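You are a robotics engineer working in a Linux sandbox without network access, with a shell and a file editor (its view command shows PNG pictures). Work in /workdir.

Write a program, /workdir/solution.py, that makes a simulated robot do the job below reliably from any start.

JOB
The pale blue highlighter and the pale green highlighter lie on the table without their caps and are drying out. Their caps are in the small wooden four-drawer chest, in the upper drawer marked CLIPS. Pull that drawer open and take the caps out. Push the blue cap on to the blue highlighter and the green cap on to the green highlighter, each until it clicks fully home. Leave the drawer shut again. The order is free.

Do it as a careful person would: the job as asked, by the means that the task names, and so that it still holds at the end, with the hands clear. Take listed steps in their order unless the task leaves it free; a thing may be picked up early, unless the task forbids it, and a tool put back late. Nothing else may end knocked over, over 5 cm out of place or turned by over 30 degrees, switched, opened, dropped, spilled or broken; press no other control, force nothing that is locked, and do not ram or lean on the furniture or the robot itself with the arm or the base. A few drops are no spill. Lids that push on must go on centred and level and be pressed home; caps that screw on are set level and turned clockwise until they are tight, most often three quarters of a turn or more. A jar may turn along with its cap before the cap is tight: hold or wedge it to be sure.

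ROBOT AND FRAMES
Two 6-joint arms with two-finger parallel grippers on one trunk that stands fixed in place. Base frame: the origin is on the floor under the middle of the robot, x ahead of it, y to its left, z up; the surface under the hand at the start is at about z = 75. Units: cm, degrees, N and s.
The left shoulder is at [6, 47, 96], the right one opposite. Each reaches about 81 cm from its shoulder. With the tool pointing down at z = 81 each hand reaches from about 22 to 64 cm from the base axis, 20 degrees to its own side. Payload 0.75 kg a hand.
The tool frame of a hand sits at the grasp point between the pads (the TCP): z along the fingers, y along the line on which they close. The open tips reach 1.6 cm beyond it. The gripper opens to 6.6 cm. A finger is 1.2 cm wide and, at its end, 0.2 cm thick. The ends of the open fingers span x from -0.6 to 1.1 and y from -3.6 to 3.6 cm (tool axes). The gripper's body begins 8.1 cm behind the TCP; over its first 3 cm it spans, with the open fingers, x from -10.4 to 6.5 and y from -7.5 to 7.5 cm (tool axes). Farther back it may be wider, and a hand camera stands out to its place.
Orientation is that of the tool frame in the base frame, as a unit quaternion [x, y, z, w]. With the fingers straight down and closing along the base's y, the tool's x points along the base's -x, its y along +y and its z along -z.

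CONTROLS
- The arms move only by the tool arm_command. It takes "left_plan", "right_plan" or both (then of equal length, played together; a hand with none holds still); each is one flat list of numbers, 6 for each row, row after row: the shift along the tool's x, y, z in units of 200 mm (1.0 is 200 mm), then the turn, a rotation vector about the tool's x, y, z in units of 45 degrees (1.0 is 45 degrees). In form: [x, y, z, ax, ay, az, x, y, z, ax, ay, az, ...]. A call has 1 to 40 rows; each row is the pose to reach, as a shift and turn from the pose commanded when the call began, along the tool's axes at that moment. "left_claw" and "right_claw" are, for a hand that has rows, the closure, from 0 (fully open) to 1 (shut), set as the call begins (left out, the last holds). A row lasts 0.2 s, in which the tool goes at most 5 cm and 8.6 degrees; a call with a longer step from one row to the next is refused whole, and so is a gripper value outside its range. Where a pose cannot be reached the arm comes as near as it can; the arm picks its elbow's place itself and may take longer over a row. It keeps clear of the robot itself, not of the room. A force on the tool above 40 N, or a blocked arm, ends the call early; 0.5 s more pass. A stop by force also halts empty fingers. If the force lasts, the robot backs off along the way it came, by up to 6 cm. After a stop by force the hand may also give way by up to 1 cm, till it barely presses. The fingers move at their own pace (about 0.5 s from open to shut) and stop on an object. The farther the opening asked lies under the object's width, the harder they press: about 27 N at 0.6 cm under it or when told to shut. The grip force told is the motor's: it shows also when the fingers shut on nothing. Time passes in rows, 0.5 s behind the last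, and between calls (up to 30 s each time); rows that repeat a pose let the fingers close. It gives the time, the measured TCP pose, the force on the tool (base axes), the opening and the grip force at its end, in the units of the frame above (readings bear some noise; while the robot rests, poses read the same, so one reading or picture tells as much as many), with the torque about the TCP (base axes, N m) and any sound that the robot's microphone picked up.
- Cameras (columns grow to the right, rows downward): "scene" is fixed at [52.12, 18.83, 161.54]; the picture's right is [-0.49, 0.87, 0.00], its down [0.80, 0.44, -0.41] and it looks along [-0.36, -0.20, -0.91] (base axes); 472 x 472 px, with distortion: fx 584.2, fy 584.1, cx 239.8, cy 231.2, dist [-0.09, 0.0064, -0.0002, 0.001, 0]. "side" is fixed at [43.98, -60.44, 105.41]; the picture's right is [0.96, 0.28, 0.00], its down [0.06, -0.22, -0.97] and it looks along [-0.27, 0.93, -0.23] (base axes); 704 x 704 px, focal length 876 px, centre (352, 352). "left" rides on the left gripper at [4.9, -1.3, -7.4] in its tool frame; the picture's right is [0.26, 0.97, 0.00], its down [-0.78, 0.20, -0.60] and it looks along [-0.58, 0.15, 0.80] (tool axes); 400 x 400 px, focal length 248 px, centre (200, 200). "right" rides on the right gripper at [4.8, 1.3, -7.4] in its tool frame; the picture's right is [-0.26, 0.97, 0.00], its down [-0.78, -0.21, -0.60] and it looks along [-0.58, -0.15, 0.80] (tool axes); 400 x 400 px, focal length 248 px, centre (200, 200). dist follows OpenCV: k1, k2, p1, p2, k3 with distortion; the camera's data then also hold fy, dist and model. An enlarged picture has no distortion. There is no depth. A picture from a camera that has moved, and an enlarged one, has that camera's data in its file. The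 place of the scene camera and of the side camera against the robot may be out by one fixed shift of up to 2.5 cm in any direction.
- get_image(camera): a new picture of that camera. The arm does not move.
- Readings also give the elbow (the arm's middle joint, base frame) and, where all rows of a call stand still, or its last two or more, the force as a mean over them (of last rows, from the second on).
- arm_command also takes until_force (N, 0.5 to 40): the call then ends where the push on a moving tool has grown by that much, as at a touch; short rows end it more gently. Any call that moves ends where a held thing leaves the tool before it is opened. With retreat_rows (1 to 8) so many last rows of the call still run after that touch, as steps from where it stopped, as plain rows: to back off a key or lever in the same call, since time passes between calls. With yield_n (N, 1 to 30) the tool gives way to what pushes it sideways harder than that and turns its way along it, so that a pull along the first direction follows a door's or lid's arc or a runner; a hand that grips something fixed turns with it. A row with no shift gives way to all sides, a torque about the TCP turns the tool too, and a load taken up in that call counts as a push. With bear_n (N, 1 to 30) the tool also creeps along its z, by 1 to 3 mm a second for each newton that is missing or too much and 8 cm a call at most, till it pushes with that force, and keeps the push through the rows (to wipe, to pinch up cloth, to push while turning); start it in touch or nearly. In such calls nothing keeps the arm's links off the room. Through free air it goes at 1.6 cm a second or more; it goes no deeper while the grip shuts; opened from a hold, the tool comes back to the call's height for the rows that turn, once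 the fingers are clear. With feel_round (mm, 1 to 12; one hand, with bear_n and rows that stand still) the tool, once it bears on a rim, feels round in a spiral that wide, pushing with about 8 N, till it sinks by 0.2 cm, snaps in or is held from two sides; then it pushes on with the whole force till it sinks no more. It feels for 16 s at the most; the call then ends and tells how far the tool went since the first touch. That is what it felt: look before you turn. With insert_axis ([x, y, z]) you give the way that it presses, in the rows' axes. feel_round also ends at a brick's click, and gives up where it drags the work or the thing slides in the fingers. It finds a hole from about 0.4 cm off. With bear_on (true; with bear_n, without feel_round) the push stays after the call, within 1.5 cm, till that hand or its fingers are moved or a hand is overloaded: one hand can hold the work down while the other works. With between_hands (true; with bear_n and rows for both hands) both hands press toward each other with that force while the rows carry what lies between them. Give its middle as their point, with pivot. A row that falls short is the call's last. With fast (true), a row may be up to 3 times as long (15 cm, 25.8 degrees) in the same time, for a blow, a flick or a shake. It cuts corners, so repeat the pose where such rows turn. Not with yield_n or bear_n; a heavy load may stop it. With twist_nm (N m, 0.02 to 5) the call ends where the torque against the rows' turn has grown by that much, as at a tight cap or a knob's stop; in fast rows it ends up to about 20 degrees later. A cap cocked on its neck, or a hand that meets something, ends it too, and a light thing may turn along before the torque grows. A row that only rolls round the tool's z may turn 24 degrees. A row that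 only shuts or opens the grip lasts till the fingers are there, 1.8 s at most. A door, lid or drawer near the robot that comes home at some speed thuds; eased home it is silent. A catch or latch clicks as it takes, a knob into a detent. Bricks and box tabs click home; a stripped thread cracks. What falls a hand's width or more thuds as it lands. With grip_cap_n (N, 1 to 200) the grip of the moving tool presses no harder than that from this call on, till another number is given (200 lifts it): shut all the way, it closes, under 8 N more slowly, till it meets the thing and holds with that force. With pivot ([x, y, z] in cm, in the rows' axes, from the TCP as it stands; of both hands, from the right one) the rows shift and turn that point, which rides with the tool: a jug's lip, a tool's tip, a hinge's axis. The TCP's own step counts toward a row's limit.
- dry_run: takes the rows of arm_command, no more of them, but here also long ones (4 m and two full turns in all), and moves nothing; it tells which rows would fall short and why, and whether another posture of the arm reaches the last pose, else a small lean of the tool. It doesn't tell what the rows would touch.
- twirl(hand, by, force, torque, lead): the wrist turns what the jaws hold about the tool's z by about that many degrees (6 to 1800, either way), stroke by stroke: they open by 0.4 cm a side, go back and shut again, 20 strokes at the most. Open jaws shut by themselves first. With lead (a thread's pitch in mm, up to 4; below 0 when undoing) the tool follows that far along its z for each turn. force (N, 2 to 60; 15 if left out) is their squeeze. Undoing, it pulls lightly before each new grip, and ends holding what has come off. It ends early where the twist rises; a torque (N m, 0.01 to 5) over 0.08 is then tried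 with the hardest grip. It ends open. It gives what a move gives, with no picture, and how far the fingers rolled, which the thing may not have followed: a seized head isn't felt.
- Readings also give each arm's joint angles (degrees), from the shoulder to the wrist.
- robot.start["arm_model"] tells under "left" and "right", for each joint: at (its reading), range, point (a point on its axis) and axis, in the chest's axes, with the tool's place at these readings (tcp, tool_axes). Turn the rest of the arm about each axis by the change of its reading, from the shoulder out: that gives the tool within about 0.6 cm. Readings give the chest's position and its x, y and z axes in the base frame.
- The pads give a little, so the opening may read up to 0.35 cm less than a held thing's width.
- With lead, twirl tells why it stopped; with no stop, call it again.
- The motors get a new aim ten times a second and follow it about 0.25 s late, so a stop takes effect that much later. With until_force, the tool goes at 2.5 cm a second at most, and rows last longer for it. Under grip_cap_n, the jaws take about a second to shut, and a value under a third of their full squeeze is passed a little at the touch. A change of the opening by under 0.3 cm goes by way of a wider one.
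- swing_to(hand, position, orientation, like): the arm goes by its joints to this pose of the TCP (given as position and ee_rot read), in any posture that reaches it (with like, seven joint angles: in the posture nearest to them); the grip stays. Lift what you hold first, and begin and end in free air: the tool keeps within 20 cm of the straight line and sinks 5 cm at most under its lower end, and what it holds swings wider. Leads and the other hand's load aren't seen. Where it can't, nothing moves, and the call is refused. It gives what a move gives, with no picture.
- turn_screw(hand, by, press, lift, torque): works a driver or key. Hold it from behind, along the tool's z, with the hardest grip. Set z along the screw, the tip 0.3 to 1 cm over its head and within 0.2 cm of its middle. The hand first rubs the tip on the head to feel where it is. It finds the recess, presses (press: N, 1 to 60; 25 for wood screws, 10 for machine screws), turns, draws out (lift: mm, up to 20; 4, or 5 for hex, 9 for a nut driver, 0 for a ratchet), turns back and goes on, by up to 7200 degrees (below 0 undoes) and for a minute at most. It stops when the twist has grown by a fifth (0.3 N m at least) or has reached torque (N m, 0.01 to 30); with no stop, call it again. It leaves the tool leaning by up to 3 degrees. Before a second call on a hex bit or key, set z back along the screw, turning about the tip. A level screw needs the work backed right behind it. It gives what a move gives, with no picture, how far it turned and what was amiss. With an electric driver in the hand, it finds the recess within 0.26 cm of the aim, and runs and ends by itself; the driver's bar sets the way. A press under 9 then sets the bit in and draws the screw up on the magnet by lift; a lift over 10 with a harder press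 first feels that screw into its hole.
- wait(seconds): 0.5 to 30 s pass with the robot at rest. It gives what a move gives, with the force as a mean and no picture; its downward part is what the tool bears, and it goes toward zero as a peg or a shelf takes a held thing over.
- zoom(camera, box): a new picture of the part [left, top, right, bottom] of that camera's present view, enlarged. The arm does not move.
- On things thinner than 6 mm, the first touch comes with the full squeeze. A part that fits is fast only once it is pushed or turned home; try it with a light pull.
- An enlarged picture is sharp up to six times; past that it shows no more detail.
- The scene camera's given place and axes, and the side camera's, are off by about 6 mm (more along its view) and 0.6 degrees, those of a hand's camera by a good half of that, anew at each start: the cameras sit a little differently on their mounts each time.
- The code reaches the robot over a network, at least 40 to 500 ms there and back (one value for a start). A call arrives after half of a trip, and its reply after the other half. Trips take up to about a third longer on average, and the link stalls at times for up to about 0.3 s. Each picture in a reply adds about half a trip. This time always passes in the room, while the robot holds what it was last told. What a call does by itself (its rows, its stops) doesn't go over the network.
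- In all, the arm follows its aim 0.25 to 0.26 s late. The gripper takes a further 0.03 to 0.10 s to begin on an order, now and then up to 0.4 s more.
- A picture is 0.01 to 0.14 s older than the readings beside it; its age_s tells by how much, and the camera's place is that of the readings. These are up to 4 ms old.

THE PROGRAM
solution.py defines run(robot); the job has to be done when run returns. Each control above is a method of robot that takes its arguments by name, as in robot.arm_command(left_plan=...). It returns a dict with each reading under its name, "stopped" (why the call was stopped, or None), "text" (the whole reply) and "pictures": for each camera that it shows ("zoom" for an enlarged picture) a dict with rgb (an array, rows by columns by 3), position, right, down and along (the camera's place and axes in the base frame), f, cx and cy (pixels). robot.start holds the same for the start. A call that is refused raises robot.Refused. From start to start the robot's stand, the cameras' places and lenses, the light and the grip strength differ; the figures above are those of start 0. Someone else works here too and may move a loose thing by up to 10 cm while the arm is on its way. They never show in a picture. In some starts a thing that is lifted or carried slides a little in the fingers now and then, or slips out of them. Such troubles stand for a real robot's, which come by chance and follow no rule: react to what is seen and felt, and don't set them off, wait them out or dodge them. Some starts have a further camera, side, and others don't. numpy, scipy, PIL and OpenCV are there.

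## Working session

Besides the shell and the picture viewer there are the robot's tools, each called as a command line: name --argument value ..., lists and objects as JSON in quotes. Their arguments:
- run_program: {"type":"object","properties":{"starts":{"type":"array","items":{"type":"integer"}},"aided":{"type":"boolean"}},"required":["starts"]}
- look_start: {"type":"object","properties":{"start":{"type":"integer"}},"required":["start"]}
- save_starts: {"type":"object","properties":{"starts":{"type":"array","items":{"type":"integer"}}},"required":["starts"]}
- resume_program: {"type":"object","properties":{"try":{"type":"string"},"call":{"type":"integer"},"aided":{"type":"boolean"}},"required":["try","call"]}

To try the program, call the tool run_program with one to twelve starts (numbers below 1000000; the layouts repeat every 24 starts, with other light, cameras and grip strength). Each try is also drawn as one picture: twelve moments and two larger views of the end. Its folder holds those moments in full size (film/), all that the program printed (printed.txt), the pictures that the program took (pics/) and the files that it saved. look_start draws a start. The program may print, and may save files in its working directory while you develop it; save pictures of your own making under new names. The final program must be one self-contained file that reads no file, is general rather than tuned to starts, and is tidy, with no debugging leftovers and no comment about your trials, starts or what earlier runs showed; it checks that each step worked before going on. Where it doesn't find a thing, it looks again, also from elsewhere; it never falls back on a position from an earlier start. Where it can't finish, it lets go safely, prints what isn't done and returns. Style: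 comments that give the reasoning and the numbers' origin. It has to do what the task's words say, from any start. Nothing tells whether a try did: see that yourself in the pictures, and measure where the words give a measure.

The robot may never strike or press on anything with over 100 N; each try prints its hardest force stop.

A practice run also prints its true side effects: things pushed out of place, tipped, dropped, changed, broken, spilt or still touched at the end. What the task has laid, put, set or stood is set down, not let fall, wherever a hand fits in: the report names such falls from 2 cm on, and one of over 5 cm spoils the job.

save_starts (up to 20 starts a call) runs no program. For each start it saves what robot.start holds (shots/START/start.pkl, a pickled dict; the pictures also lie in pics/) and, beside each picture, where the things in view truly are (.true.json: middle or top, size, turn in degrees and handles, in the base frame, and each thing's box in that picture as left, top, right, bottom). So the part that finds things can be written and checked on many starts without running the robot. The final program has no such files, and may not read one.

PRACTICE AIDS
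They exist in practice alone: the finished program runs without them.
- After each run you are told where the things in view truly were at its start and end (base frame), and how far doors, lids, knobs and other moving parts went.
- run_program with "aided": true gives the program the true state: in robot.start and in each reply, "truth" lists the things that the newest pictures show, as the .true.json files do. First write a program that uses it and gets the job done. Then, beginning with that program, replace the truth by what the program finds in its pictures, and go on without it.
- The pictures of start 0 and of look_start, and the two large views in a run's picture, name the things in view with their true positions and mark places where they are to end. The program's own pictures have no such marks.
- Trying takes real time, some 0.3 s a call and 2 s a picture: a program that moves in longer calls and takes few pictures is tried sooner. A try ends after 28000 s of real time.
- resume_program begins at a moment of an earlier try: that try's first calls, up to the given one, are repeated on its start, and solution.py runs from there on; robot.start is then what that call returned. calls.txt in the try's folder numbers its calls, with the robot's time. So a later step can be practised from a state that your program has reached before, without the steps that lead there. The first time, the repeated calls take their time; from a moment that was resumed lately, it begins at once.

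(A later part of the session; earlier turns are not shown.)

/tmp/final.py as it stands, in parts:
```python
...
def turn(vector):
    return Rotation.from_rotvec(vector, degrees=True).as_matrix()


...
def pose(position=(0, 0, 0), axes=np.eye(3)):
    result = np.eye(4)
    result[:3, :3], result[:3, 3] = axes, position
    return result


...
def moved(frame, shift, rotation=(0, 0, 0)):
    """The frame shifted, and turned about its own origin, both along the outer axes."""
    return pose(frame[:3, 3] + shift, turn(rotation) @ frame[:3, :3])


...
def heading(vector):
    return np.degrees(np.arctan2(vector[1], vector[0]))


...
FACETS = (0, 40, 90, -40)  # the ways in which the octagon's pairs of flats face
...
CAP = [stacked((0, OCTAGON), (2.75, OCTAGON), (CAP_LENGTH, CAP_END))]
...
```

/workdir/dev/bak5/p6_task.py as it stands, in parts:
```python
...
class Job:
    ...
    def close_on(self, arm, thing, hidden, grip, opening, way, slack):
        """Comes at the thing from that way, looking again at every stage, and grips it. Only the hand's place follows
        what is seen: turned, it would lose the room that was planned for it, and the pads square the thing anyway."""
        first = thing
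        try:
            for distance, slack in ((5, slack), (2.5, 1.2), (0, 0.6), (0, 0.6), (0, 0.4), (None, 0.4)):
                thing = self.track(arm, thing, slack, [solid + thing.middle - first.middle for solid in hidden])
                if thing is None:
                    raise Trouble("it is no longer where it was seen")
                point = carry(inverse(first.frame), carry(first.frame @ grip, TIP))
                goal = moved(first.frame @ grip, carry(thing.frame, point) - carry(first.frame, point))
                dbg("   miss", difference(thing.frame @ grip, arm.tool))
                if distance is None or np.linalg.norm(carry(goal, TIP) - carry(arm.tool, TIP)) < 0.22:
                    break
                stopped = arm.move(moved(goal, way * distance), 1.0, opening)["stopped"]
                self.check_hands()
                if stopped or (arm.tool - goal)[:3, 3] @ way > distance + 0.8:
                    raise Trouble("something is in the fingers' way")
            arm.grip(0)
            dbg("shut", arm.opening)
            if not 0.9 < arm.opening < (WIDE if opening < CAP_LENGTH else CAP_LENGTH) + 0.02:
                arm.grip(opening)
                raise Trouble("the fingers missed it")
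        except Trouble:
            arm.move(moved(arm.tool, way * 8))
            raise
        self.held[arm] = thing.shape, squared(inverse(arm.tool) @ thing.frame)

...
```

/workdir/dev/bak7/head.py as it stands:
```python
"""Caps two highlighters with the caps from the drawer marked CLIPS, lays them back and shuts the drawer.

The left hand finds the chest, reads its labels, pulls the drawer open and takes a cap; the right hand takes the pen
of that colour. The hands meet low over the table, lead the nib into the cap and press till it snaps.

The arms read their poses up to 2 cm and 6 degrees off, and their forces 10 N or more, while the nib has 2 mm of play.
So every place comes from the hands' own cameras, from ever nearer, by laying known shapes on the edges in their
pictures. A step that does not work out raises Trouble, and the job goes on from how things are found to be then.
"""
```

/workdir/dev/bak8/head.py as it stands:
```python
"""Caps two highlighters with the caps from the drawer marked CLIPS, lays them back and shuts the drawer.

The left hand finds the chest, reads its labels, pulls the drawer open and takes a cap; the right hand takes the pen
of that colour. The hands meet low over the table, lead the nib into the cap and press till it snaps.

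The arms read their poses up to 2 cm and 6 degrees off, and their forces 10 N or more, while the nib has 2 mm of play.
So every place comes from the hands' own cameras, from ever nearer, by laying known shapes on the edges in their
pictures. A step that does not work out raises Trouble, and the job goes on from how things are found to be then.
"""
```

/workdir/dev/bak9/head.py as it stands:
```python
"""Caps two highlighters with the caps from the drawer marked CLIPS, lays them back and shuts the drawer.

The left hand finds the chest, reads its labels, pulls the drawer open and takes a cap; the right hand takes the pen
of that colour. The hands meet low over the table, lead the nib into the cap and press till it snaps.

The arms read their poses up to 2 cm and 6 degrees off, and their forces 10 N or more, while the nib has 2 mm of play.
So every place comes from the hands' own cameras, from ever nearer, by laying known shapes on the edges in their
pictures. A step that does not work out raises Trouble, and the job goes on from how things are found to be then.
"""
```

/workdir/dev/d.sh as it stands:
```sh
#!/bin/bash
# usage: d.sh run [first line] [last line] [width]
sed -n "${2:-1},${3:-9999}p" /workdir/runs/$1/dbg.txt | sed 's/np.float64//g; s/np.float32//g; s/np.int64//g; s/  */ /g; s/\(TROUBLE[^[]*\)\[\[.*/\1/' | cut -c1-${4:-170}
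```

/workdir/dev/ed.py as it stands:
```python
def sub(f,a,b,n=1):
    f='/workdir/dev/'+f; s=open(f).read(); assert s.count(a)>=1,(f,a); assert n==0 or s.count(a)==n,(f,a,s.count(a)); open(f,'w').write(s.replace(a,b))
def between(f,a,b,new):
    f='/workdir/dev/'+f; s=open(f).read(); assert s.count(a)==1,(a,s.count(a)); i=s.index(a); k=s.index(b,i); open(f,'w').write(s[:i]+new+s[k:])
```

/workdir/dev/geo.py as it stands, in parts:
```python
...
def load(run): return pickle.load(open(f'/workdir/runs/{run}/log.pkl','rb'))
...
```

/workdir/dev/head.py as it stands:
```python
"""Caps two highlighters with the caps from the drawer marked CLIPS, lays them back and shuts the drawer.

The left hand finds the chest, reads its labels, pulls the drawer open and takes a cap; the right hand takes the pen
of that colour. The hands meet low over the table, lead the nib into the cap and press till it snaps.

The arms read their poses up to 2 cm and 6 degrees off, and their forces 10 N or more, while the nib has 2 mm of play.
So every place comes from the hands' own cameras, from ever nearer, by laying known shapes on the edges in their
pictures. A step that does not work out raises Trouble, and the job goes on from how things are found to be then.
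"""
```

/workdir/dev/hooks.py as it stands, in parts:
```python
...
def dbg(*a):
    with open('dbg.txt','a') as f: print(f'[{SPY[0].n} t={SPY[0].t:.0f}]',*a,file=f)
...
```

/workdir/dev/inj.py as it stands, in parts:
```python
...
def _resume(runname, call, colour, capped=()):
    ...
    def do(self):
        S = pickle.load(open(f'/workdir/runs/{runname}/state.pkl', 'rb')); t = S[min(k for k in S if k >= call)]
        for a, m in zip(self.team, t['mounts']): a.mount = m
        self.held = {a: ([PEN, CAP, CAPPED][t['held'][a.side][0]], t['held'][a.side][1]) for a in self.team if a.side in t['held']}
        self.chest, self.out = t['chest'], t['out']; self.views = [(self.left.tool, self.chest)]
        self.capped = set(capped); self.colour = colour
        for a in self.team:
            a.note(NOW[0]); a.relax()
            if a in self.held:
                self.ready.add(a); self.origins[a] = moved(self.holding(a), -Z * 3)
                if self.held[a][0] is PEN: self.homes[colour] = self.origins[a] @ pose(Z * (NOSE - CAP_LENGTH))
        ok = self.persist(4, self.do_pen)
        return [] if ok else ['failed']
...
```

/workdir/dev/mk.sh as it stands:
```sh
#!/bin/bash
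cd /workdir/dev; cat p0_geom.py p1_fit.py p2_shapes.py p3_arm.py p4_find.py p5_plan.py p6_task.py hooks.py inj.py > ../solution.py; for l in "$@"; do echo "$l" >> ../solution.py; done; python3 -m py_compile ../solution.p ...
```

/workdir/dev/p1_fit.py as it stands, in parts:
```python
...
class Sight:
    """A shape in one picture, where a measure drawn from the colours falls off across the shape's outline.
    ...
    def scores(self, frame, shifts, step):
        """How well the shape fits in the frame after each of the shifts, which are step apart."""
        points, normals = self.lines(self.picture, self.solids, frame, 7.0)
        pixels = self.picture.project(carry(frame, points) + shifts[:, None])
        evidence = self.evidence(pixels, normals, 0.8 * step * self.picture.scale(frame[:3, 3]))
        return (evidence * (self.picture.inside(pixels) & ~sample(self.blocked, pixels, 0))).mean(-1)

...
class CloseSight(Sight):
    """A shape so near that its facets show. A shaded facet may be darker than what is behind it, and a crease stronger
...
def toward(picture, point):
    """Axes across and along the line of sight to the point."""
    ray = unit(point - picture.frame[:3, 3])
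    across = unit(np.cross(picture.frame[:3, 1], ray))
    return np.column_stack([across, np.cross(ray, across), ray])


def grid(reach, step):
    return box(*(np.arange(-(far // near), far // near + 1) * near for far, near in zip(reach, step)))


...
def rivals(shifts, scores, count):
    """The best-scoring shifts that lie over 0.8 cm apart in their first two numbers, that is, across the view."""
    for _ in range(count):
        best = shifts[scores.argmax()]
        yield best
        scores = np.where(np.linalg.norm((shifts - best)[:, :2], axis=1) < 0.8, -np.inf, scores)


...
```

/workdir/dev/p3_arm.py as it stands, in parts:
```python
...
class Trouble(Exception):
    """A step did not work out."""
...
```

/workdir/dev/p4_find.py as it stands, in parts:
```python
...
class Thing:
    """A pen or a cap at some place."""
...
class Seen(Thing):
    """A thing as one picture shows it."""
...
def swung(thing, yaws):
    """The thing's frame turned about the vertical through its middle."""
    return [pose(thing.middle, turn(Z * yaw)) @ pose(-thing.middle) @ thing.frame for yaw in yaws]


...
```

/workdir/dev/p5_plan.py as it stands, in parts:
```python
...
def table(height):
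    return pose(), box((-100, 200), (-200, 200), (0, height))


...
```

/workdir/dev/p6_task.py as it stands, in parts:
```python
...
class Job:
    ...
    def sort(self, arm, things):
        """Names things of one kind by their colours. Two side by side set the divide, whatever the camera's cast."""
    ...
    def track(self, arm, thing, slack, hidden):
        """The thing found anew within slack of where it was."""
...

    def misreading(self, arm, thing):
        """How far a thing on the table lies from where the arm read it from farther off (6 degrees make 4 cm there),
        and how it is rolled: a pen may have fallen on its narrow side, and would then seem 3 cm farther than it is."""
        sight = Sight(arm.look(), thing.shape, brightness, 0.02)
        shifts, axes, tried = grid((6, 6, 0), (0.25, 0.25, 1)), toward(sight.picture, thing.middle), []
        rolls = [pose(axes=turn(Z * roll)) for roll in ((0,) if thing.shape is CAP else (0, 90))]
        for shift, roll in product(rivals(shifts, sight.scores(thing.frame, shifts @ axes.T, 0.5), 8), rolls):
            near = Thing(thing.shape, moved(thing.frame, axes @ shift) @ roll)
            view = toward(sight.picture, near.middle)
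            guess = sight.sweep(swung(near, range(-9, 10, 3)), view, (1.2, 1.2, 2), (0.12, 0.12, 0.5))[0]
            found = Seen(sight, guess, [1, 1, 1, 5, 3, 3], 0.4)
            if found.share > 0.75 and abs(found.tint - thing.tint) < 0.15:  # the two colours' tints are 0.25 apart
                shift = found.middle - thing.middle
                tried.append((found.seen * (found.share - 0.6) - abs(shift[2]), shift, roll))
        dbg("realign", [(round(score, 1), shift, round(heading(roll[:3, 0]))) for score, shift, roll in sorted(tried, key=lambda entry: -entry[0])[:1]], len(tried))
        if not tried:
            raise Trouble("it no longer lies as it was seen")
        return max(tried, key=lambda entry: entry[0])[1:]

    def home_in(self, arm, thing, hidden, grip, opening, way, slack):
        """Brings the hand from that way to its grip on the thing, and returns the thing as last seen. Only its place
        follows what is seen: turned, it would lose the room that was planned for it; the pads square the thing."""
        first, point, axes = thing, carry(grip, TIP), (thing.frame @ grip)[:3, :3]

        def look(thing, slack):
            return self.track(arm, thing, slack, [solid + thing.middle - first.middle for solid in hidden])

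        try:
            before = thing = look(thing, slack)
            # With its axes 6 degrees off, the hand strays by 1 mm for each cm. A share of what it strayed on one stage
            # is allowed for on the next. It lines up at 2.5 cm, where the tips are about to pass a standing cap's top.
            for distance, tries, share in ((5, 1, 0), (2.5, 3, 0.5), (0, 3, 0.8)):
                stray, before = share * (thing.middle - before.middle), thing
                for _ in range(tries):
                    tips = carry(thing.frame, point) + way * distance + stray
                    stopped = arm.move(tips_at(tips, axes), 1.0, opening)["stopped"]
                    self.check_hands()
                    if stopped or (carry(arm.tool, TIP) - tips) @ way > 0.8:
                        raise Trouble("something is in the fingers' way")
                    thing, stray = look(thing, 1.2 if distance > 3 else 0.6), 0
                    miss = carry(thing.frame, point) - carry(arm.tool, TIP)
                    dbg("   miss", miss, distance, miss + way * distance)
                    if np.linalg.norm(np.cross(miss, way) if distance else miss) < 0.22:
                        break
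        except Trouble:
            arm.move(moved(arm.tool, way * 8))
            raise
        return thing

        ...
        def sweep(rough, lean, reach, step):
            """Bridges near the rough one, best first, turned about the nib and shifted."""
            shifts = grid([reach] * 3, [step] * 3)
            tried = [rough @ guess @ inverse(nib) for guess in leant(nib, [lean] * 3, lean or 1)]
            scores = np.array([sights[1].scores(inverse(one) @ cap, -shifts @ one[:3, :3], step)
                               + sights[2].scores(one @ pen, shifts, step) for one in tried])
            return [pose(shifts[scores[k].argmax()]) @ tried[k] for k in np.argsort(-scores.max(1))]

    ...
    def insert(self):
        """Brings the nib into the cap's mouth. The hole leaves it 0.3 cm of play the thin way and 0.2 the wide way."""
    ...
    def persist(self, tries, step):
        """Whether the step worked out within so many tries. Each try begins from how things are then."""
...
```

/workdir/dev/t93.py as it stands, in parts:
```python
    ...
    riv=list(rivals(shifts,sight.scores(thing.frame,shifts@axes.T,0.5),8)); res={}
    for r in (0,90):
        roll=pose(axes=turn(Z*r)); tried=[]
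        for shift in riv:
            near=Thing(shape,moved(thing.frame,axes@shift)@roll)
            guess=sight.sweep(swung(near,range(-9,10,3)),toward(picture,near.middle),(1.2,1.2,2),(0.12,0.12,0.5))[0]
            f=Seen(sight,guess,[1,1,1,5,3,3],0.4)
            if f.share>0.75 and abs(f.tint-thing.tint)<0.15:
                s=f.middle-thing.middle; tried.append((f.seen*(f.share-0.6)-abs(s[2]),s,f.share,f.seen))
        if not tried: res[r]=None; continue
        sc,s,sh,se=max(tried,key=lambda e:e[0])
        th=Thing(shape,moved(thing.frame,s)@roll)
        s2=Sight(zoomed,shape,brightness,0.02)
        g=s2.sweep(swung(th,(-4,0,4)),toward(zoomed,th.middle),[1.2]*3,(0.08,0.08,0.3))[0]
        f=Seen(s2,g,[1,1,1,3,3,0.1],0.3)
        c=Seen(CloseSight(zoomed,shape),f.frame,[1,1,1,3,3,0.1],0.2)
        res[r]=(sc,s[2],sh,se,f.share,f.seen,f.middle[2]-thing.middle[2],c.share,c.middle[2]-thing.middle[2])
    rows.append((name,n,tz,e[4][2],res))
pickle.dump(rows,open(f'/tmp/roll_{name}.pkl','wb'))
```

```bash
cd /workdir/dev; python3 - <<'E'
s=open('t93.py').read()
i=s.index("    for r in (0,90):"); k=s.index("    rows.append")
s=s[:i]+'''    tried=[]
    for shift in riv:
        near=Thing(shape,moved(thing.frame,axes@shift))
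        guess=sight.sweep(swung(near,range(-9,10,3)),toward(picture,near.middle),(1.2,1.2,2),(0.12,0.12,0.5))[0]
        f=Seen(sight,guess,[1,1,1,5,3,3],0.4)
        if f.share>0.75 and abs(f.tint-thing.tint)<0.15:
            s=f.middle-thing.middle; tried.append((f.seen*(f.share-0.6)-abs(s[2]),s,f.share,f.seen))
    if not tried: print('none',name,n); continue
    s=max(tried,key=lambda e:e[0])[1]
    th=Thing(shape,moved(thing.frame,s)); view=toward(zoomed,th.middle)
    th=Thing(shape,moved(th.frame,-view[:,2]*0.5*s[2]/view[2,2]))
    s2=Sight(zoomed,shape,brightness,0.02); s3=CloseSight(zoomed,shape)
    for r in FACETS:
        t2=Thing(shape,th.frame@pose(axes=turn(Z*r)))
        g=s2.sweep(swung(t2,(-4,0,4)),view,[1.2,1.2,2.4],(0.08,0.08,0.3))[0]
        f=Seen(s2,g,[1,1,1,3,3,0.1],0.3)
        c=Seen(s3,f.frame,[1,1,1,3,3,0.1],0.2)
        res[r]=(f.share,f.middle[2]-thing.middle[2],c.share,c.middle[2]-thing.middle[2],s[2])
'''+s[k:]
open('t95.py','w').write(s.replace('/tmp/roll_','/tmp/facet_'))
E
cat > t96.py <<'E'
import pickle,glob,numpy as np
rows=sum((pickle.load(open(f,'rb')) for f in sorted(glob.glob('/tmp/facet_*.pkl'))),[])
np.set_printoptions(precision=2,suppress=True,linewidth=200)
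print(len(rows)); margins=[]
for r in rows:
    A=np.array([r[4][k] for k in (0,40,90,-40)])
    sc=(A[:,0]+A[:,2])/2-0.08*abs(A[:,1]); m=sc[0]-sc[1:].max()
    if r[2]<75.65: margins.append(m)
    if r[2]>75.65 or m<0.05: print(r[0],r[1],r[2],'wide %.1f'%A[0,4],'m %.2f'%m,'share',A[:,0],'close',A[:,2],'dz',A[:,1])
print(np.percentile(margins,(0,2,10,50)))
E
rm -f /tmp/facet_*; (ls -d ../runs/043_* ../runs/03[89]_*  ../runs/042_* ../runs/03[27]_* | xargs -n1 basename | OMP_NUM_THREADS=1 OPENBLAS_NUM_THREADS=1 timeout 560 xargs -P 2 -n1 python3 t95.py) 2>&1 | tail -5; python3 t96.py
```

```text
164
038_start210 92 75.7 wide 0.3 m -0.06 share [0.94 0.93 0.83 0.98] close [0.86 0.59 0.73 0.93] dz [-0.72 -0.55  2.29  0.61]
038_start210 203 75.7 wide -1.8 m -0.32 share [0.84 0.82 0.93 0.83] close [0.87 0.66 0.92 0.76] dz [-3.52 -3.32  0.35 -1.84]
038_start210 216 75.7 wide -2.8 m -0.31 share [0.83 0.81 0.85 0.84] close [0.9  0.66 0.9  0.67] dz [-4.86 -4.87 -1.21 -1.94]
038_start210 236 75.7 wide -2.3 m -0.29 share [0.84 0.82 0.83 0.84] close [0.9  0.59 0.88 0.68] dz [-4.88 -4.74 -1.18 -2.08]
038_start210 258 75.7 wide -2.3 m -0.32 share [0.83 0.83 0.87 0.86] close [0.9  0.59 0.87 0.68] dz [-4.79 -4.51 -0.91 -1.86]
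038_start210 274 75.7 wide -1.9 m -0.27 share [0.85 0.78 0.84 0.85] close [0.9  0.54 0.86 0.67] dz [-4.68 -4.59 -0.99 -2.  ]
038_start210 290 75.7 wide -2.1 m -0.30 share [0.81 0.81 0.84 0.85] close [0.87 0.55 0.88 0.67] dz [-4.74 -4.78 -1.16 -2.09]
038_start210 310 75.7 wide -2.0 m -0.32 share [0.82 0.83 0.84 0.85] close [0.88 0.64 0.88 0.68] dz [-4.93 -4.86 -1.06 -2.13]
038_start210 329 75.7 wide -1.9 m -0.29 share [0.84 0.77 0.85 0.86] close [0.91 0.59 0.86 0.68] dz [-4.9  -4.68 -0.99 -2.22]
039_start221 268 75.6 wide -0.5 m -0.11 share [0.72 0.95 0.73 0.66] close [0.69 0.58 0.57 0.63] dz [2.91 3.   0.85 4.01]
043_start222 89 75.7 wide -0.3 m 0.05 share [0.91 0.91 0.82 0.88] close [0.86 0.6  0.52 0.77] dz [-1.1  -1.03  1.72  1.  ]
043_start222 105 75.7 wide 0.0 m 0.01 share [0.91 0.91 0.71 0.92] close [0.88 0.59 0.5  0.8 ] dz [-0.82 -0.76  1.88  0.53]
[-0.11  0.06  0.08  0.14]
```

```bash
cd /workdir/dev; cat > t97.py <<'E'
import glob,re,numpy as np
V=lambda s: np.array(s.replace(',',' ').split(),float)
lows=[]
for f in sorted(glob.glob('/workdir/runs/03[2789]_*/dbg.txt')+glob.glob('/workdir/runs/04[23]_*/dbg.txt')):
    txt=open(f).read().replace('np.float64','').split('\n'); tables=[]
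    for i,l in enumerate(txt):
        m=re.match(r'\[(\d+) t=\d+\] table (\w+) (\d) (\w+) \[(.*?)\]',l)
        if m: tables.append((int(m[1]),m[4],V(m[5])))
        m=re.match(r'\[(\d+) t=\d+\] realign \[\(.*?array\(\[(.*?)\]',l)
        if not m: continue
        tr=[]
        for l2 in txt[i+1:]:
            t=re.match(r'\[(\d+) t=\d+\] track \[(.*?)\] (\S+)',l2)
            if t:
                if float(t[3])>=0.8: tr.append(V(t[2]))
            elif 'miss' not in l2: break
        if not tr: continue
        e=min([e for e in tables if e[0]==tables[-1][0]],key=lambda e:np.linalg.norm(e[2]+V(m[2])-tr[0]))
        if e[1]=='True': continue
        z=e[2][2]+V(m[2])[2]; lows.append((round(min(t[2] for t in tr)-z,2),round(tr[-1][2]-z,2),f.split('/')[3],m[1]))
lows.sort(); print(len(lows)); print(lows[:24]); print(np.percentile([l[0] for l in lows],(10,25,50,90)))
E
python3 t97.py
```

```text
162
[(np.float64(-2.75), np.float64(-0.77), '038_start210', '274'), (np.float64(-2.5), np.float64(-0.37), '038_start210', '310'), (np.float64(-2.3), np.float64(-0.14), '038_start210', '290'), (np.float64(-2.22), np.float64(-0.09), '038_start210', '236'), (np.float64(-2.09), np.float64(-0.04), '038_start210', '216'), (np.float64(-2.0), np.float64(-2.0), '038_start210', '258'), (np.float64(-1.43), np.float64(-1.43), '038_start210', '203'), (np.float64(-0.99), np.float64(-0.99), '043_start222', '105'), (np.float64(-0.98), np.float64(-0.68), '038_start210', '92'), (np.float64(-0.89), np.float64(-0.87), '038_start218', '300'), (np.float64(-0.87), np.float64(-0.77), '043_start222', '89'), (np.float64(-0.7), np.float64(-0.7), '038_start219', '49'), (np.float64(-0.66), np.float64(-0.63), '038_start218', '103'), (np.float64(-0.62), np.float64(-0.62), '038_start219', '183'), (np.float64(-0.58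), np.float64(-0.58), '037_start208', '200'), (np.float64(-0.54), np.float64(-0.54), '042_start225', '49'), (np.float64(-0.5), np.float64(-0.5), '037_start208', '49'), (np.float64(-0.5), np.float64(-0.44), '043_start222', '50'), (np.float64(-0.48), np.float64(-0.48), '042_start222', '165'), (np.float64(-0.47), np.float64(-0.47), '042_start228', '165'), (np.float64(-0.46), np.float64(-0.46), '037_start203', '165'), (np.float64(-0.46), np.float64(-0.46), '042_start227', '48'), (np.float64(-0.46), np.float64(-0.37), '042_start228', '48'), (np.float64(-0.45), np.float64(-0.45), '037_start204', '153')]
[-0.5    -0.3875 -0.29   -0.061 ]
```

```bash
cd /workdir/dev; cat > /tmp/e2.py <<'E'
import sys; sys.path.insert(0,'/workdir/dev')
from ed import *
between('p6_task.py','    def misreading(self, arm, thing):','    def home_in(','''    def misreading(self, arm, thing):
        """How far a thing on the table lies from where the arm read it from farther off (6 degrees make 4 cm there),
        and how it is rolled."""
        sight = Sight(arm.look(), thing.shape, brightness, 0.02)
        shifts, axes = grid((6, 6, 0), (0.25, 0.25, 1)), toward(sight.picture, thing.middle)
        shifts = list(rivals(shifts, sight.scores(thing.frame, shifts @ axes.T, 0.5), 8))
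        for roll in pose(), pose(axes=turn(Z * 90)):
            tried = []
            for shift in shifts:
                near = Thing(thing.shape, moved(thing.frame, axes @ shift) @ roll)
                view = toward(sight.picture, near.middle)
                guess = sight.sweep(swung(near, range(-9, 10, 3)), view, (1.2, 1.2, 2), (0.12, 0.12, 0.5))[0]
                found = Seen(sight, guess, [1, 1, 1, 5, 3, 3], 0.4)
                if found.share > 0.75 and abs(found.tint - thing.tint) < 0.15:  # the two colours' tints are 0.25 apart
                    shift = found.middle - thing.middle
                    tried.append((found.seen * (found.share - 0.6) - abs(shift[2]), shift))
            dbg("realign", [(round(score, 1), shift, round(heading(roll[:3, 0]))) for score, shift in sorted(tried, key=lambda entry: -entry[0])[:1]], len(tried))
            if not tried:
                raise Trouble("it no longer lies as it was seen")
            shift = max(tried, key=lambda entry: entry[0])[1]
            # A pen that has fallen on its narrow side looks a fifth narrower, and so over 2 cm lower than the table.
            if thing.shape is CAP or shift[2] > -1.5:
                break
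        return shift, roll

''')
sub('p6_task.py','''            return self.track(arm, thing, slack, [solid + thing.middle - first.middle for solid in hidden])
''','''            thing = self.track(arm, thing, slack, [solid + thing.middle - first.middle for solid in hidden])
            # On a slanting facet a pen looks lower than it is; on this short way the arm errs by 0.6 cm at most.
            sunk = 0 if thing.shape is CAP else max(first.middle[2] - 0.6 - thing.middle[2], 0)
            return Thing(thing.shape, moved(thing.frame, Z * sunk))
''')
sub('inj.py','ok = self.persist(4, self.do_pen)','ok = self.persist(8, self.do_pen)')
E
python3 /tmp/e2.py; grep -n "home_in\|come_down" p6_task.py; ./mk.sh "_resume('039_start222', 56, 'blue')"
```

```text
481:    def home_in(self, arm, thing, hidden, grip, opening, way, slack):
523:    def come_down(self, arm, thing, others, grip, opening):
538:        return self.home_in(arm, thing, hidden, grip, opening, way, 2 if thing.high else 1.2)
542:        self.take_hold(arm, self.come_down(arm, thing, others, grip, opening), opening, way)
569:                self.come_down(arm, thing, others, inverse(thing.frame) @ above, 0)
719:        cap = self.home_in(self.left, cap, self.fingers_of(self.right, self.bridge), grip, END_OPENING, way, 1.5)
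2140 ../solution.py
```

resume_program --try "039_start222" --call 55 --aided true

```text
start 222: the program ran to its end; ended at 533 s after 232 calls; force stops 0; side effects: none; picture: runs/044_start222/film.png
truly, at the start (base frame, cm): clips drawer middle [39.7, 10.7, 85.0], slid to 0.03 (shut 0.0, open 11.0); highlighter middle [28.0, -9.3, 75.6], turned -90.0 degrees; highlighter middle [38.0, -9.3, 75.6], turned -90.0 degrees; dial middle [41.0, 22.2, 94.8], turned to 0.0 degrees (shut 0.0, open 355.0); timer middle [41.0, 22.2, 91.7], turned -90.0 degrees; trinket dish middle [41.0, 11.8, 91.2], turned -90.0 degrees; tapes drawer middle [39.7, 22.9, 85.0], slid to 0.04 (shut 0.0, open 11.0); desk chest middle [41.0, 16.7, 82.5], turned -90.0 degrees; erasers drawer middle [39.8, 22.8, 77.8], slid to 0.0 (shut 0.0, open 11.0); badges drawer middle [39.8, 10.6, 77.8], slid to 0.0 (shut 0.0, open 11.0); tape dispenser middle [61.0, 16.5, 78.6], turned -4.0 degrees; rubber stamp middle [50.0, 49.0, 78.9], turned -90.0 degrees; zebra bookmark middle [53.3, -12.1, 76.5], turned -90.0 degrees; bird bookmark middle [55.2, -6.5, 76.5], turned -90.0 degrees; ink pad middle [70.0, 26.6, 75.8], turned -90.0 degrees; wrapped craft mat middle [53.1, -23.9, 75.1], turned -91.0 degrees
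truly, at the end (base frame, cm): clips drawer middle [39.8, 10.6, 85.0], slid to 0.0 (shut 0.0, open 11.0); highlighter middle [26.3, -8.0, 75.6], turned -2.0 degrees; highlighter middle [38.0, -9.3, 75.6], turned -90.0 degrees; trinket dish middle [41.0, 11.7, 91.2], turned -90.0 degrees; timer middle [40.9, 22.2, 91.7], turned -90.0 degrees; dial middle [40.9, 22.2, 94.8], turned to 0.0 degrees (shut 0.0, open 355.0); desk chest middle [41.0, 16.7, 82.5], turned -90.0 degrees; tapes drawer middle [39.7, 22.8, 85.0], slid to 0.03 (shut 0.0, open 11.0); badges drawer middle [39.8, 10.6, 77.8], slid to 0.0 (shut 0.0, open 11.0); highlighter cap middle [26.4, -2.7, 75.6], turned -2.0 degrees; erasers drawer middle [39.7, 22.8, 77.8], slid to 0.01 (shut 0.0, open 11.0); zebra bookmark middle [53.3, -12.1, 76.5], turned -90.0 degrees; wrapped craft mat middle [53.1, -23.9, 75.1], turned -91.0 degrees; bird bookmark middle [55.2, -6.5, 76.5], turned -90.0 degrees; glitter pen middle [56.8, -19.2, 75.6], turned 180.0 degrees; wrapped notebook middle [57.4, -10.1, 75.8], turned -90.0 degrees
truly, parts that move: clips drawer slides from 0 (shut) to 110 (open) mm: 0.3 at the start, -0 to 109.3 on the way, 0 at the end; dial turns from 0 (shut) to 355 (open) degrees: 0 at the start, 0 to 0 on the way, 0 at the end; tapes drawer slides from 0 (shut) to 110 (open) mm: 0.4 at the start, 0.3 to 0.4 on the way, 0.3 at the end; erasers drawer slides from 0 (shut) to 110 (open) mm: 0 at the start, 0 to 0.1 on the way, 0.1 at the end; badges drawer slides from 0 (shut) to 110 (open) mm: 0 at the start, 0 to 0.1 on the way, 0 at the end
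Setback: a pose is out of the left arm's reach.
Both caps are on and the drawer is shut.
```

```bash
cd /workdir; cp dev/final_036.py solution.py; d=$(ls -dt runs/* | head -1); echo $d; dev/d.sh $(basename $d) 1 400 150 | grep -v "travel\|chest\|joint" | head -70
```

```text
runs/044_start222
[5 t=88] table right 4 False [38.54 -9.19 76.22] [-0. 1. -0.01] 1.0 49 -0.2
[8 t=93] table right 4 False [21.36 -8.13 75.86] [ 0.01 1. -0.01] 1.0 42 0.01
[8 t=93] rearrange 25 True
[8 t=93] station right [ -8.51 -24.01 0.95] [ 0.01 1. -0.01]
[9 t=104] grip right [0.01 1. 0. ] [-0.34 0. -0.94] 2.9
[12 t=108] realign [((15.2), array([-0.68, -0.62, -1.15]), 0)] 3
[13 t=108] track [20.97 -8.25 75.38] 0.92 162 0.04
[16 t=114] track [20.81 -8.23 75.44] 0.87 150 0.03
[16 t=114] miss [ 0.05 0.2 -4.71] 5 [0.05 0.2 0.29]
[19 t=117] track [20.79 -8.25 75.42] 0.87 168 0.03
[19 t=117] miss [ 0.06 0.17 -2.43] 2.5 [0.06 0.17 0.07]
[22 t=120] track [20.74 -8.26 75.38] 0.92 200 0.06
[22 t=120] miss [-0.01 0.05 -0.26] 0 [-0.01 0.05 -0.26]
[25 t=123] track [20.74 -8.27 75.38] 0.92 201 0.06
[25 t=123] miss [-0.03 -0.01 -0.25] 0 [-0.03 -0.01 -0.25]
[28 t=126] track [20.74 -8.25 75.37] 0.92 200 0.06
[28 t=126] miss [-0.05 -0.02 -0.24] 0 [-0.05 -0.02 -0.24]
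[29 t=128] shut 1.25
[33 t=133] held right [ 0.03 -0.02 -0.05 -3.46 5.55 1.06] [0.5 0.38] [346]
[39 t=143] put 3.0 [ 0.11 0.4 -0.22 1.26 -0.29 0.1 ]
[45 t=153] table right 4 False [38.56 -9.28 76.13] [-0.01 1. -0.01] 1.0 45 -0.19
[45 t=153] table right 4 False [26.9 -6.53 75.8 ] [0.01 1. 0.01] 1.0 46 0.02
[45 t=153] grip right [0.01 0.87 0.5 ] [ 0.01 0.5 -0.87] 3.4
[48 t=159] realign [((32.4), array([-0.57, 0.14, 0.04]), 0)] 6
[49 t=159] track [26.36 -6.36 75.79] 1.0 142 0.04
[52 t=164] track [26.21 -6.33 75.67] 1.0 138 0.03
[52 t=164] miss [-0.02 1.78 -4.63] 5 [-0.04 0.13 0.09]
[55 t=167] track [26.15 -6.35 75.62] 0.94 158 0.04
[55 t=167] miss [ 0. 0.83 -2.23] 2.5 [-0.01 0. 0.13]
[58 t=171] track [26.07 -6.33 75.54] 0.92 160 0.07
[58 t=171] miss [-0.13 0.05 -0.01] 0 [-0.13 0.05 -0.01]
[59 t=173] shut 1.39
[62 t=176] held right [ 0.08 0.05 -0.13 0.08 -2.44 0.54] [0.79 0.8 0.62 0.5 0.53] [251]
[66 t=189] cap [ 7.56 -4.23 10.01] [0.02 0. 1. ] 1.0 -0.14
[66 t=189] cap [ 7.55 -0.25 9.99] [0. 0.02 1. ] 1.0 0.06
[67 t=189] examine [ 0.03 0.02 -0.23] [0.01 0.01 1. ] -91 [0.88 0.88 0.57 0.56 0.53 0.51 0.52 0.48 0.89]
[67 t=189] grip left [ 0.05 0.96 -0.26] [ 0.22 -0.27 -0.94] 2.9
[70 t=196] track [29.9 10.58 84.69] 0.88 154 0.08
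[73 t=200] track [30.04 10.66 84.76] 0.86 210 0.09
[73 t=200] miss [ 0.28 -0.94 -5.07] 5 [ 0.32 -0.06 -0.15]
[76 t=204] track [30.13 10.71 84.83] 0.8 258 0.14
[76 t=204] miss [-0.28 -0.63 -2.39] 2.5 [-0.26 -0.19 0.07]
[79 t=207] track [30.12 10.73 84.8 ] 0.81 262 0.14
[79 t=207] miss [-0.01 -0.48 -2.32] 2.5 [ 0.01 -0.04 0.14]
[82 t=210] track [30.23 10.73 84.78] 0.72 258 0.15
[82 t=210] miss [ 0.11 -0.13 0.05] 0 [ 0.11 -0.13 0.05]
[83 t=213] shut 1.36
[86 t=216] held left [-0.05 -0.01 -0.17 -0.12 -1.44 -2.36] [0.74 0.73] [149]
[86 t=216] meet [ -1.29 -31.09 20.02] [0.14 0.81 0.57]
[91 t=232] held left [-0.02 0.03 0.24 -0.85 6.86 -0.35] [0.51 0.6 ] [149]
[92 t=232] held right [-0.06 -0.04 0.25 1.51 2.96 0.71] [0.72 0.77] [254]
[93 t=232] greet [ 0.28 -0.31 0.55 0.28 3.14 0.31] [0.64] [427]
[97 t=253] TROUBLE slid? [0.76 0.68 0.51 0.56]
[98 t=253] held left [-0.03 0.04 0.27 -0.77 7.11 -0.4 ] [0.55 0.59] [150]
[99 t=253] held right [-0. -0. -0.03 0.34 0.71 0.38] [0.76 0.67] [257]
[105 t=276] TROUBLE slid? [0.79 0.92 0.63 0.59]
[106 t=276] held left [-0.06 0.02 0.31 -0.23 5.78 -0.55] [0.58 0.62] [156]
[107 t=276] held right [ 0.01 0.01 -0.03 -0.45 -1.06 -0.38] [0.79 0.78] [262]
[113 t=292] TROUBLE slid? [0.76 0.71 0.49 0.57]
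[114 t=292] held left [ 0.01 0.01 0. -0.2 0.34 -0.04] [0.57 0.58] [147]
[115 t=292] held right [ 0.01 0.01 -0.07 0.05 -0.2 -0.08] [0.77 0.71] [256]
[127 t=317] TROUBLE slid? [0.76 0.72 0.51 0.57]
[128 t=317] held left [-0.01 0.02 0.1 -0.25 2.36 0.14] [0.64 0.63] [149]
[129 t=317] held right [-0.03 -0.01 0.03 0.14 -0.44 0.12] [0.77 0.7 ] [241]
[135 t=332] TROUBLE slid? [0.7 0.62 0.58 0.6 ]
[136 t=332] held left [-0.01 0.01 0.03 -0.04 0.38 0.23] [0.62 0.61] [150]
[137 t=332] held right [-0. 0.01 -0.06 -0.39 -0.89 -0.37] [0.73 0.73] [236]
[144 t=356] TROUBLE a pose is out of the left arm's reach 
[146 t=358] meet [ -1.29 -25.09 20.04] [0. 0.82 0.57]
[150 t=364] held left [-0. 0. -0.01 0. -0.22 0.52] [0.63 0.63] [147]
```

```bash
cd /workdir; mkdir -p dev/bak10; cp dev/head.py dev/p?_*.py dev/bak10/; dev/d.sh 044_start222 1 400 190 | grep "joint\|meet\|SOUND\|TROUBLE a\|laid\|greet"; ls runs/044_start222/dbg | sed -n 22,60p | tr '\n' ' '; echo; dev/d.sh 042_start222 1 400 150 | grep "meet\|greet\|held"
```

```text
[86 t=216] meet [ -1.29 -31.09 20.02] [0.14 0.81 0.57]
[93 t=232] greet [ 0.28 -0.31 0.55 0.28 3.14 0.31] [0.64] [427]
[101 t=253] joint [1.78 0.03 3.19 1.14 4.24 0.46] [0.76 0.81 0.53 0.55] [250 99 191 137] s [ 0.36 0.35 0.37 2.17 -1.81 -0. ] TRUE [1.65 0.12 3.34] -101/51 82/56
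[109 t=276] joint [ 0.07 -0.04 3.29 -0.49 1.05 1.59] [0.8 0.75 0.61 0.63] [254 68 258 163] s [-0.23 -0.09 -0.19 -3.65 0.72 -0.3 ] TRUE [ 0.07 -0.05 3.45] -101/51 81/52
[117 t=292] joint [ 0.11 -0.02 2.33 0.99 -0.94 1.49] [0.75 0.71 0.47 0.6 ] [231 101 228 144] s [ 0.06 0.07 -0.1 -1.05 -1.23 -0.27] TRUE [ 0.11 -0.02 2.51] -100/51 79/51
[123 t=310] joint [ 0.04 -0.34 1.94 -0.8 -0.08 -1.05] [0.76 0.79 0.5 0.62] [199 101 202 138] s [-0.06 -0.03 0.12 1.31 1.19 0.42] TRUE [ 0.07 -0.09 2.19] -101/51 75/52
[131 t=317] joint [ 0.83 -0.16 2.44 0.84 0.9 -0.01] [0.77 0.75 0.49 0.63] [215 101 230 143] s [ 0.05 -0.12 -0.1 -0.95 0.01 0.51] TRUE [ 0.8 -0.08 2.61] -100/51 77/52
[139 t=332] joint [0.93 0.2 1.55 0.1 1.4 1.07] [0.73 0.64 0.5 0.65] [205 121 249 130] s [-0.02 0.21 -0.01 2.51 -0.48 -1.08] TRUE [0.89 0.19 1.76] -100/50 78/51
[143 t=349] joint [0.67 0.19 1.96 0.23 6.07 2.54] [0.74 0.65 0.51 0.64] [211 103 276 135] s [-0.05 -0.05 -0.18 4.7 -2.97 -1.98] TRUE [0.56 0.25 2.23] -100/50 76/49
[144 t=356] TROUBLE a pose is out of the left arm's reach 
[146 t=358] meet [ -1.29 -25.09 20.04] [0. 0.82 0.57]
[152 t=364] greet [ 0.37 -0.26 0.37 -0.68 2.83 0.94] [0.62] [464]
[156 t=390] joint [ 2.24 0.22 3.01 0.7 -1.16 1.01] [0.73 0.8 0.54 0.63] [233 115 200 132] s [ 0.21 0.16 0.38 -0.72 -0.63 0.52] TRUE [ 2.08 -0.2 3.28] -87/56 92/54
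[164 t=402] joint [ 0.56 -0.22 3.1 -0.01 -2.67 0.36] [0.78 0.88 0.54 0.64] [257 99 238 135] s [-0.03 0.07 -0.19 -0.76 0.33 0.14] TRUE [ 0.62 -0.64 3.27] -87/56 91/54
[168 t=419] joint [ 0.19 -0.11 2.52 0.11 -0.44 0.58] [0.72 0.87 0.5 0.64] [242 102 218 146] s [ 0.01 -0.16 0.19 -0.38 -0.25 -0.13] TRUE [ 0.14 -0.5 2.69] -87/56 91/57
[172 t=425] joint [ 0.14 0.03 2.55 -0.25 0.34 1.24] [0.74 0.89 0.58 0.63] [249 99 253 142] s [-0.03 -0. -0.02 0.19 -1.38 -1.22] TRUE [ 0.14 -0.37 2.7 ] -87/56 90/57
[178 t=434] joint [ 0.01 -0.04 1.39 -0.11 1.71 -1.36] [0.72 0.71 0.46 0.67] [201 114 195 135] s [-0.01 0.02 -0.07 1.56 1.44 0.64] TRUE [-0.03 -0.36 1.51] -87/56 88/56
[182 t=441] joint [-0.04 0.02 0.62 -0.37 0.94 -0.42] [0.69 0.66 0.52 0.71] [202 133 195 125] s [-0.04 0.06 -0.02 0.12 0.19 0.12] TRUE [-0.06 -0.34 0.7 ] -86/56 90/55
[186 t=448] joint [-0.01 -0.02 0.09 -0.52 1.85 -0.96] [0.79 0.75 0.66 0.77] [150 155 157 131] s [ 0. 0.04 -0.09 2.56 0.92 0.07] TRUE [-0.09 -0.44 0.25] -86/56 91/54
[189 t=458] SOUND heard snap
[194 t=462] joint [ 0.03 0.01 -0.12 -0.66 2.18 -0.74] [0.8 0.77 0.67 0.63] [116 137 135 142] s [-0.04 0.05 0.02 -0.22 0.07 0.02] TRUE [-0. -0.33 0.06] -86/56 91/55
[232 t=532] laid [ 0.62 -0.46 0.4 ] 0.5803235093760513
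022_track.jpg 023_track.jpg 024_track.jpg 025_track.jpg 026_held.jpg 027_held.jpg 028_held.jpg 029_greet.jpg 030_joint.jpg 031_joint.jpg 032_held.jpg 033_held.jpg 034_joint.jpg 035_joint.jpg 036_joint.jpg 037_joint.jpg 038_held.jpg 039_held.jpg 040_joint.jpg 041_joint.jpg 042_joint.jpg 043_joint.jpg 044_held.jpg 045_held.jpg 046_joint.jpg 047_joint.jpg 048_joint.jpg 049_joint.jpg 050_joint.jpg 051_joint.jpg 052_held.jpg 053_held.jpg 054_joint.jpg 055_joint.jpg 056_joint.jpg 057_joint.jpg 058_held.jpg 059_held.jpg 060_joint.jpg 
[68 t=93] held right [ 0.09 0. 0. -0.35 -0.68 -1.16] [0.82 0.86 0.54 0.51 0.51] [243]
[92 t=137] held left [-0.06 0.03 0.08 0.06 2.12 -0.45] [0.68 0.68] [154]
[92 t=137] meet [ -4.25 -22.11 17.01] [-0.14 0.81 0.57]
[97 t=153] held left [ 0.05 0.02 -0.12 -1.45 -1.16 -1.72] [0.77 0.79] [150]
[98 t=153] held right [-0.01 0.02 0.03 0.71 0.7 1.44] [0.8 0.76] [273]
[99 t=153] greet [ 0.41 -0.12 0.28 -1.23 3.32 1.35] [0.68] [469]
[148 t=266] held right [-0.05 0.01 -0.21 0.8 -3.92 -0.01] [0.75 0.84] [301]
[179 t=322] held right [ 0.08 0.08 -0.11 -0.02 -3.38 1.28] [0.84 0.76 0.62 0.46 0.55] [274]
[206 t=372] held left [-0.09 0.02 0.09 -0.24 3.21 -2.84] [0.72 0.79] [165]
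[206 t=372] meet [ -4.38 -31.15 19.92] [0.16 0.89 0.42]
[211 t=390] held left [ 0.08 -0.04 -0.2 0.27 -1.65 -0.92] [0.8 0.8] [165]
[212 t=390] held right [ 0.03 -0.01 -0.1 2.2 -0.43 0.68] [0.78 0.77] [281]
[213 t=390] greet [ 0.24 -0.71 -0.11 4.63 2.59 -0.23] [0.58] [482]
[277 t=531] held right [-0.07 -0. 0.07 -0.96 0.14 -0.88] [0.88 0.86] [363]
```

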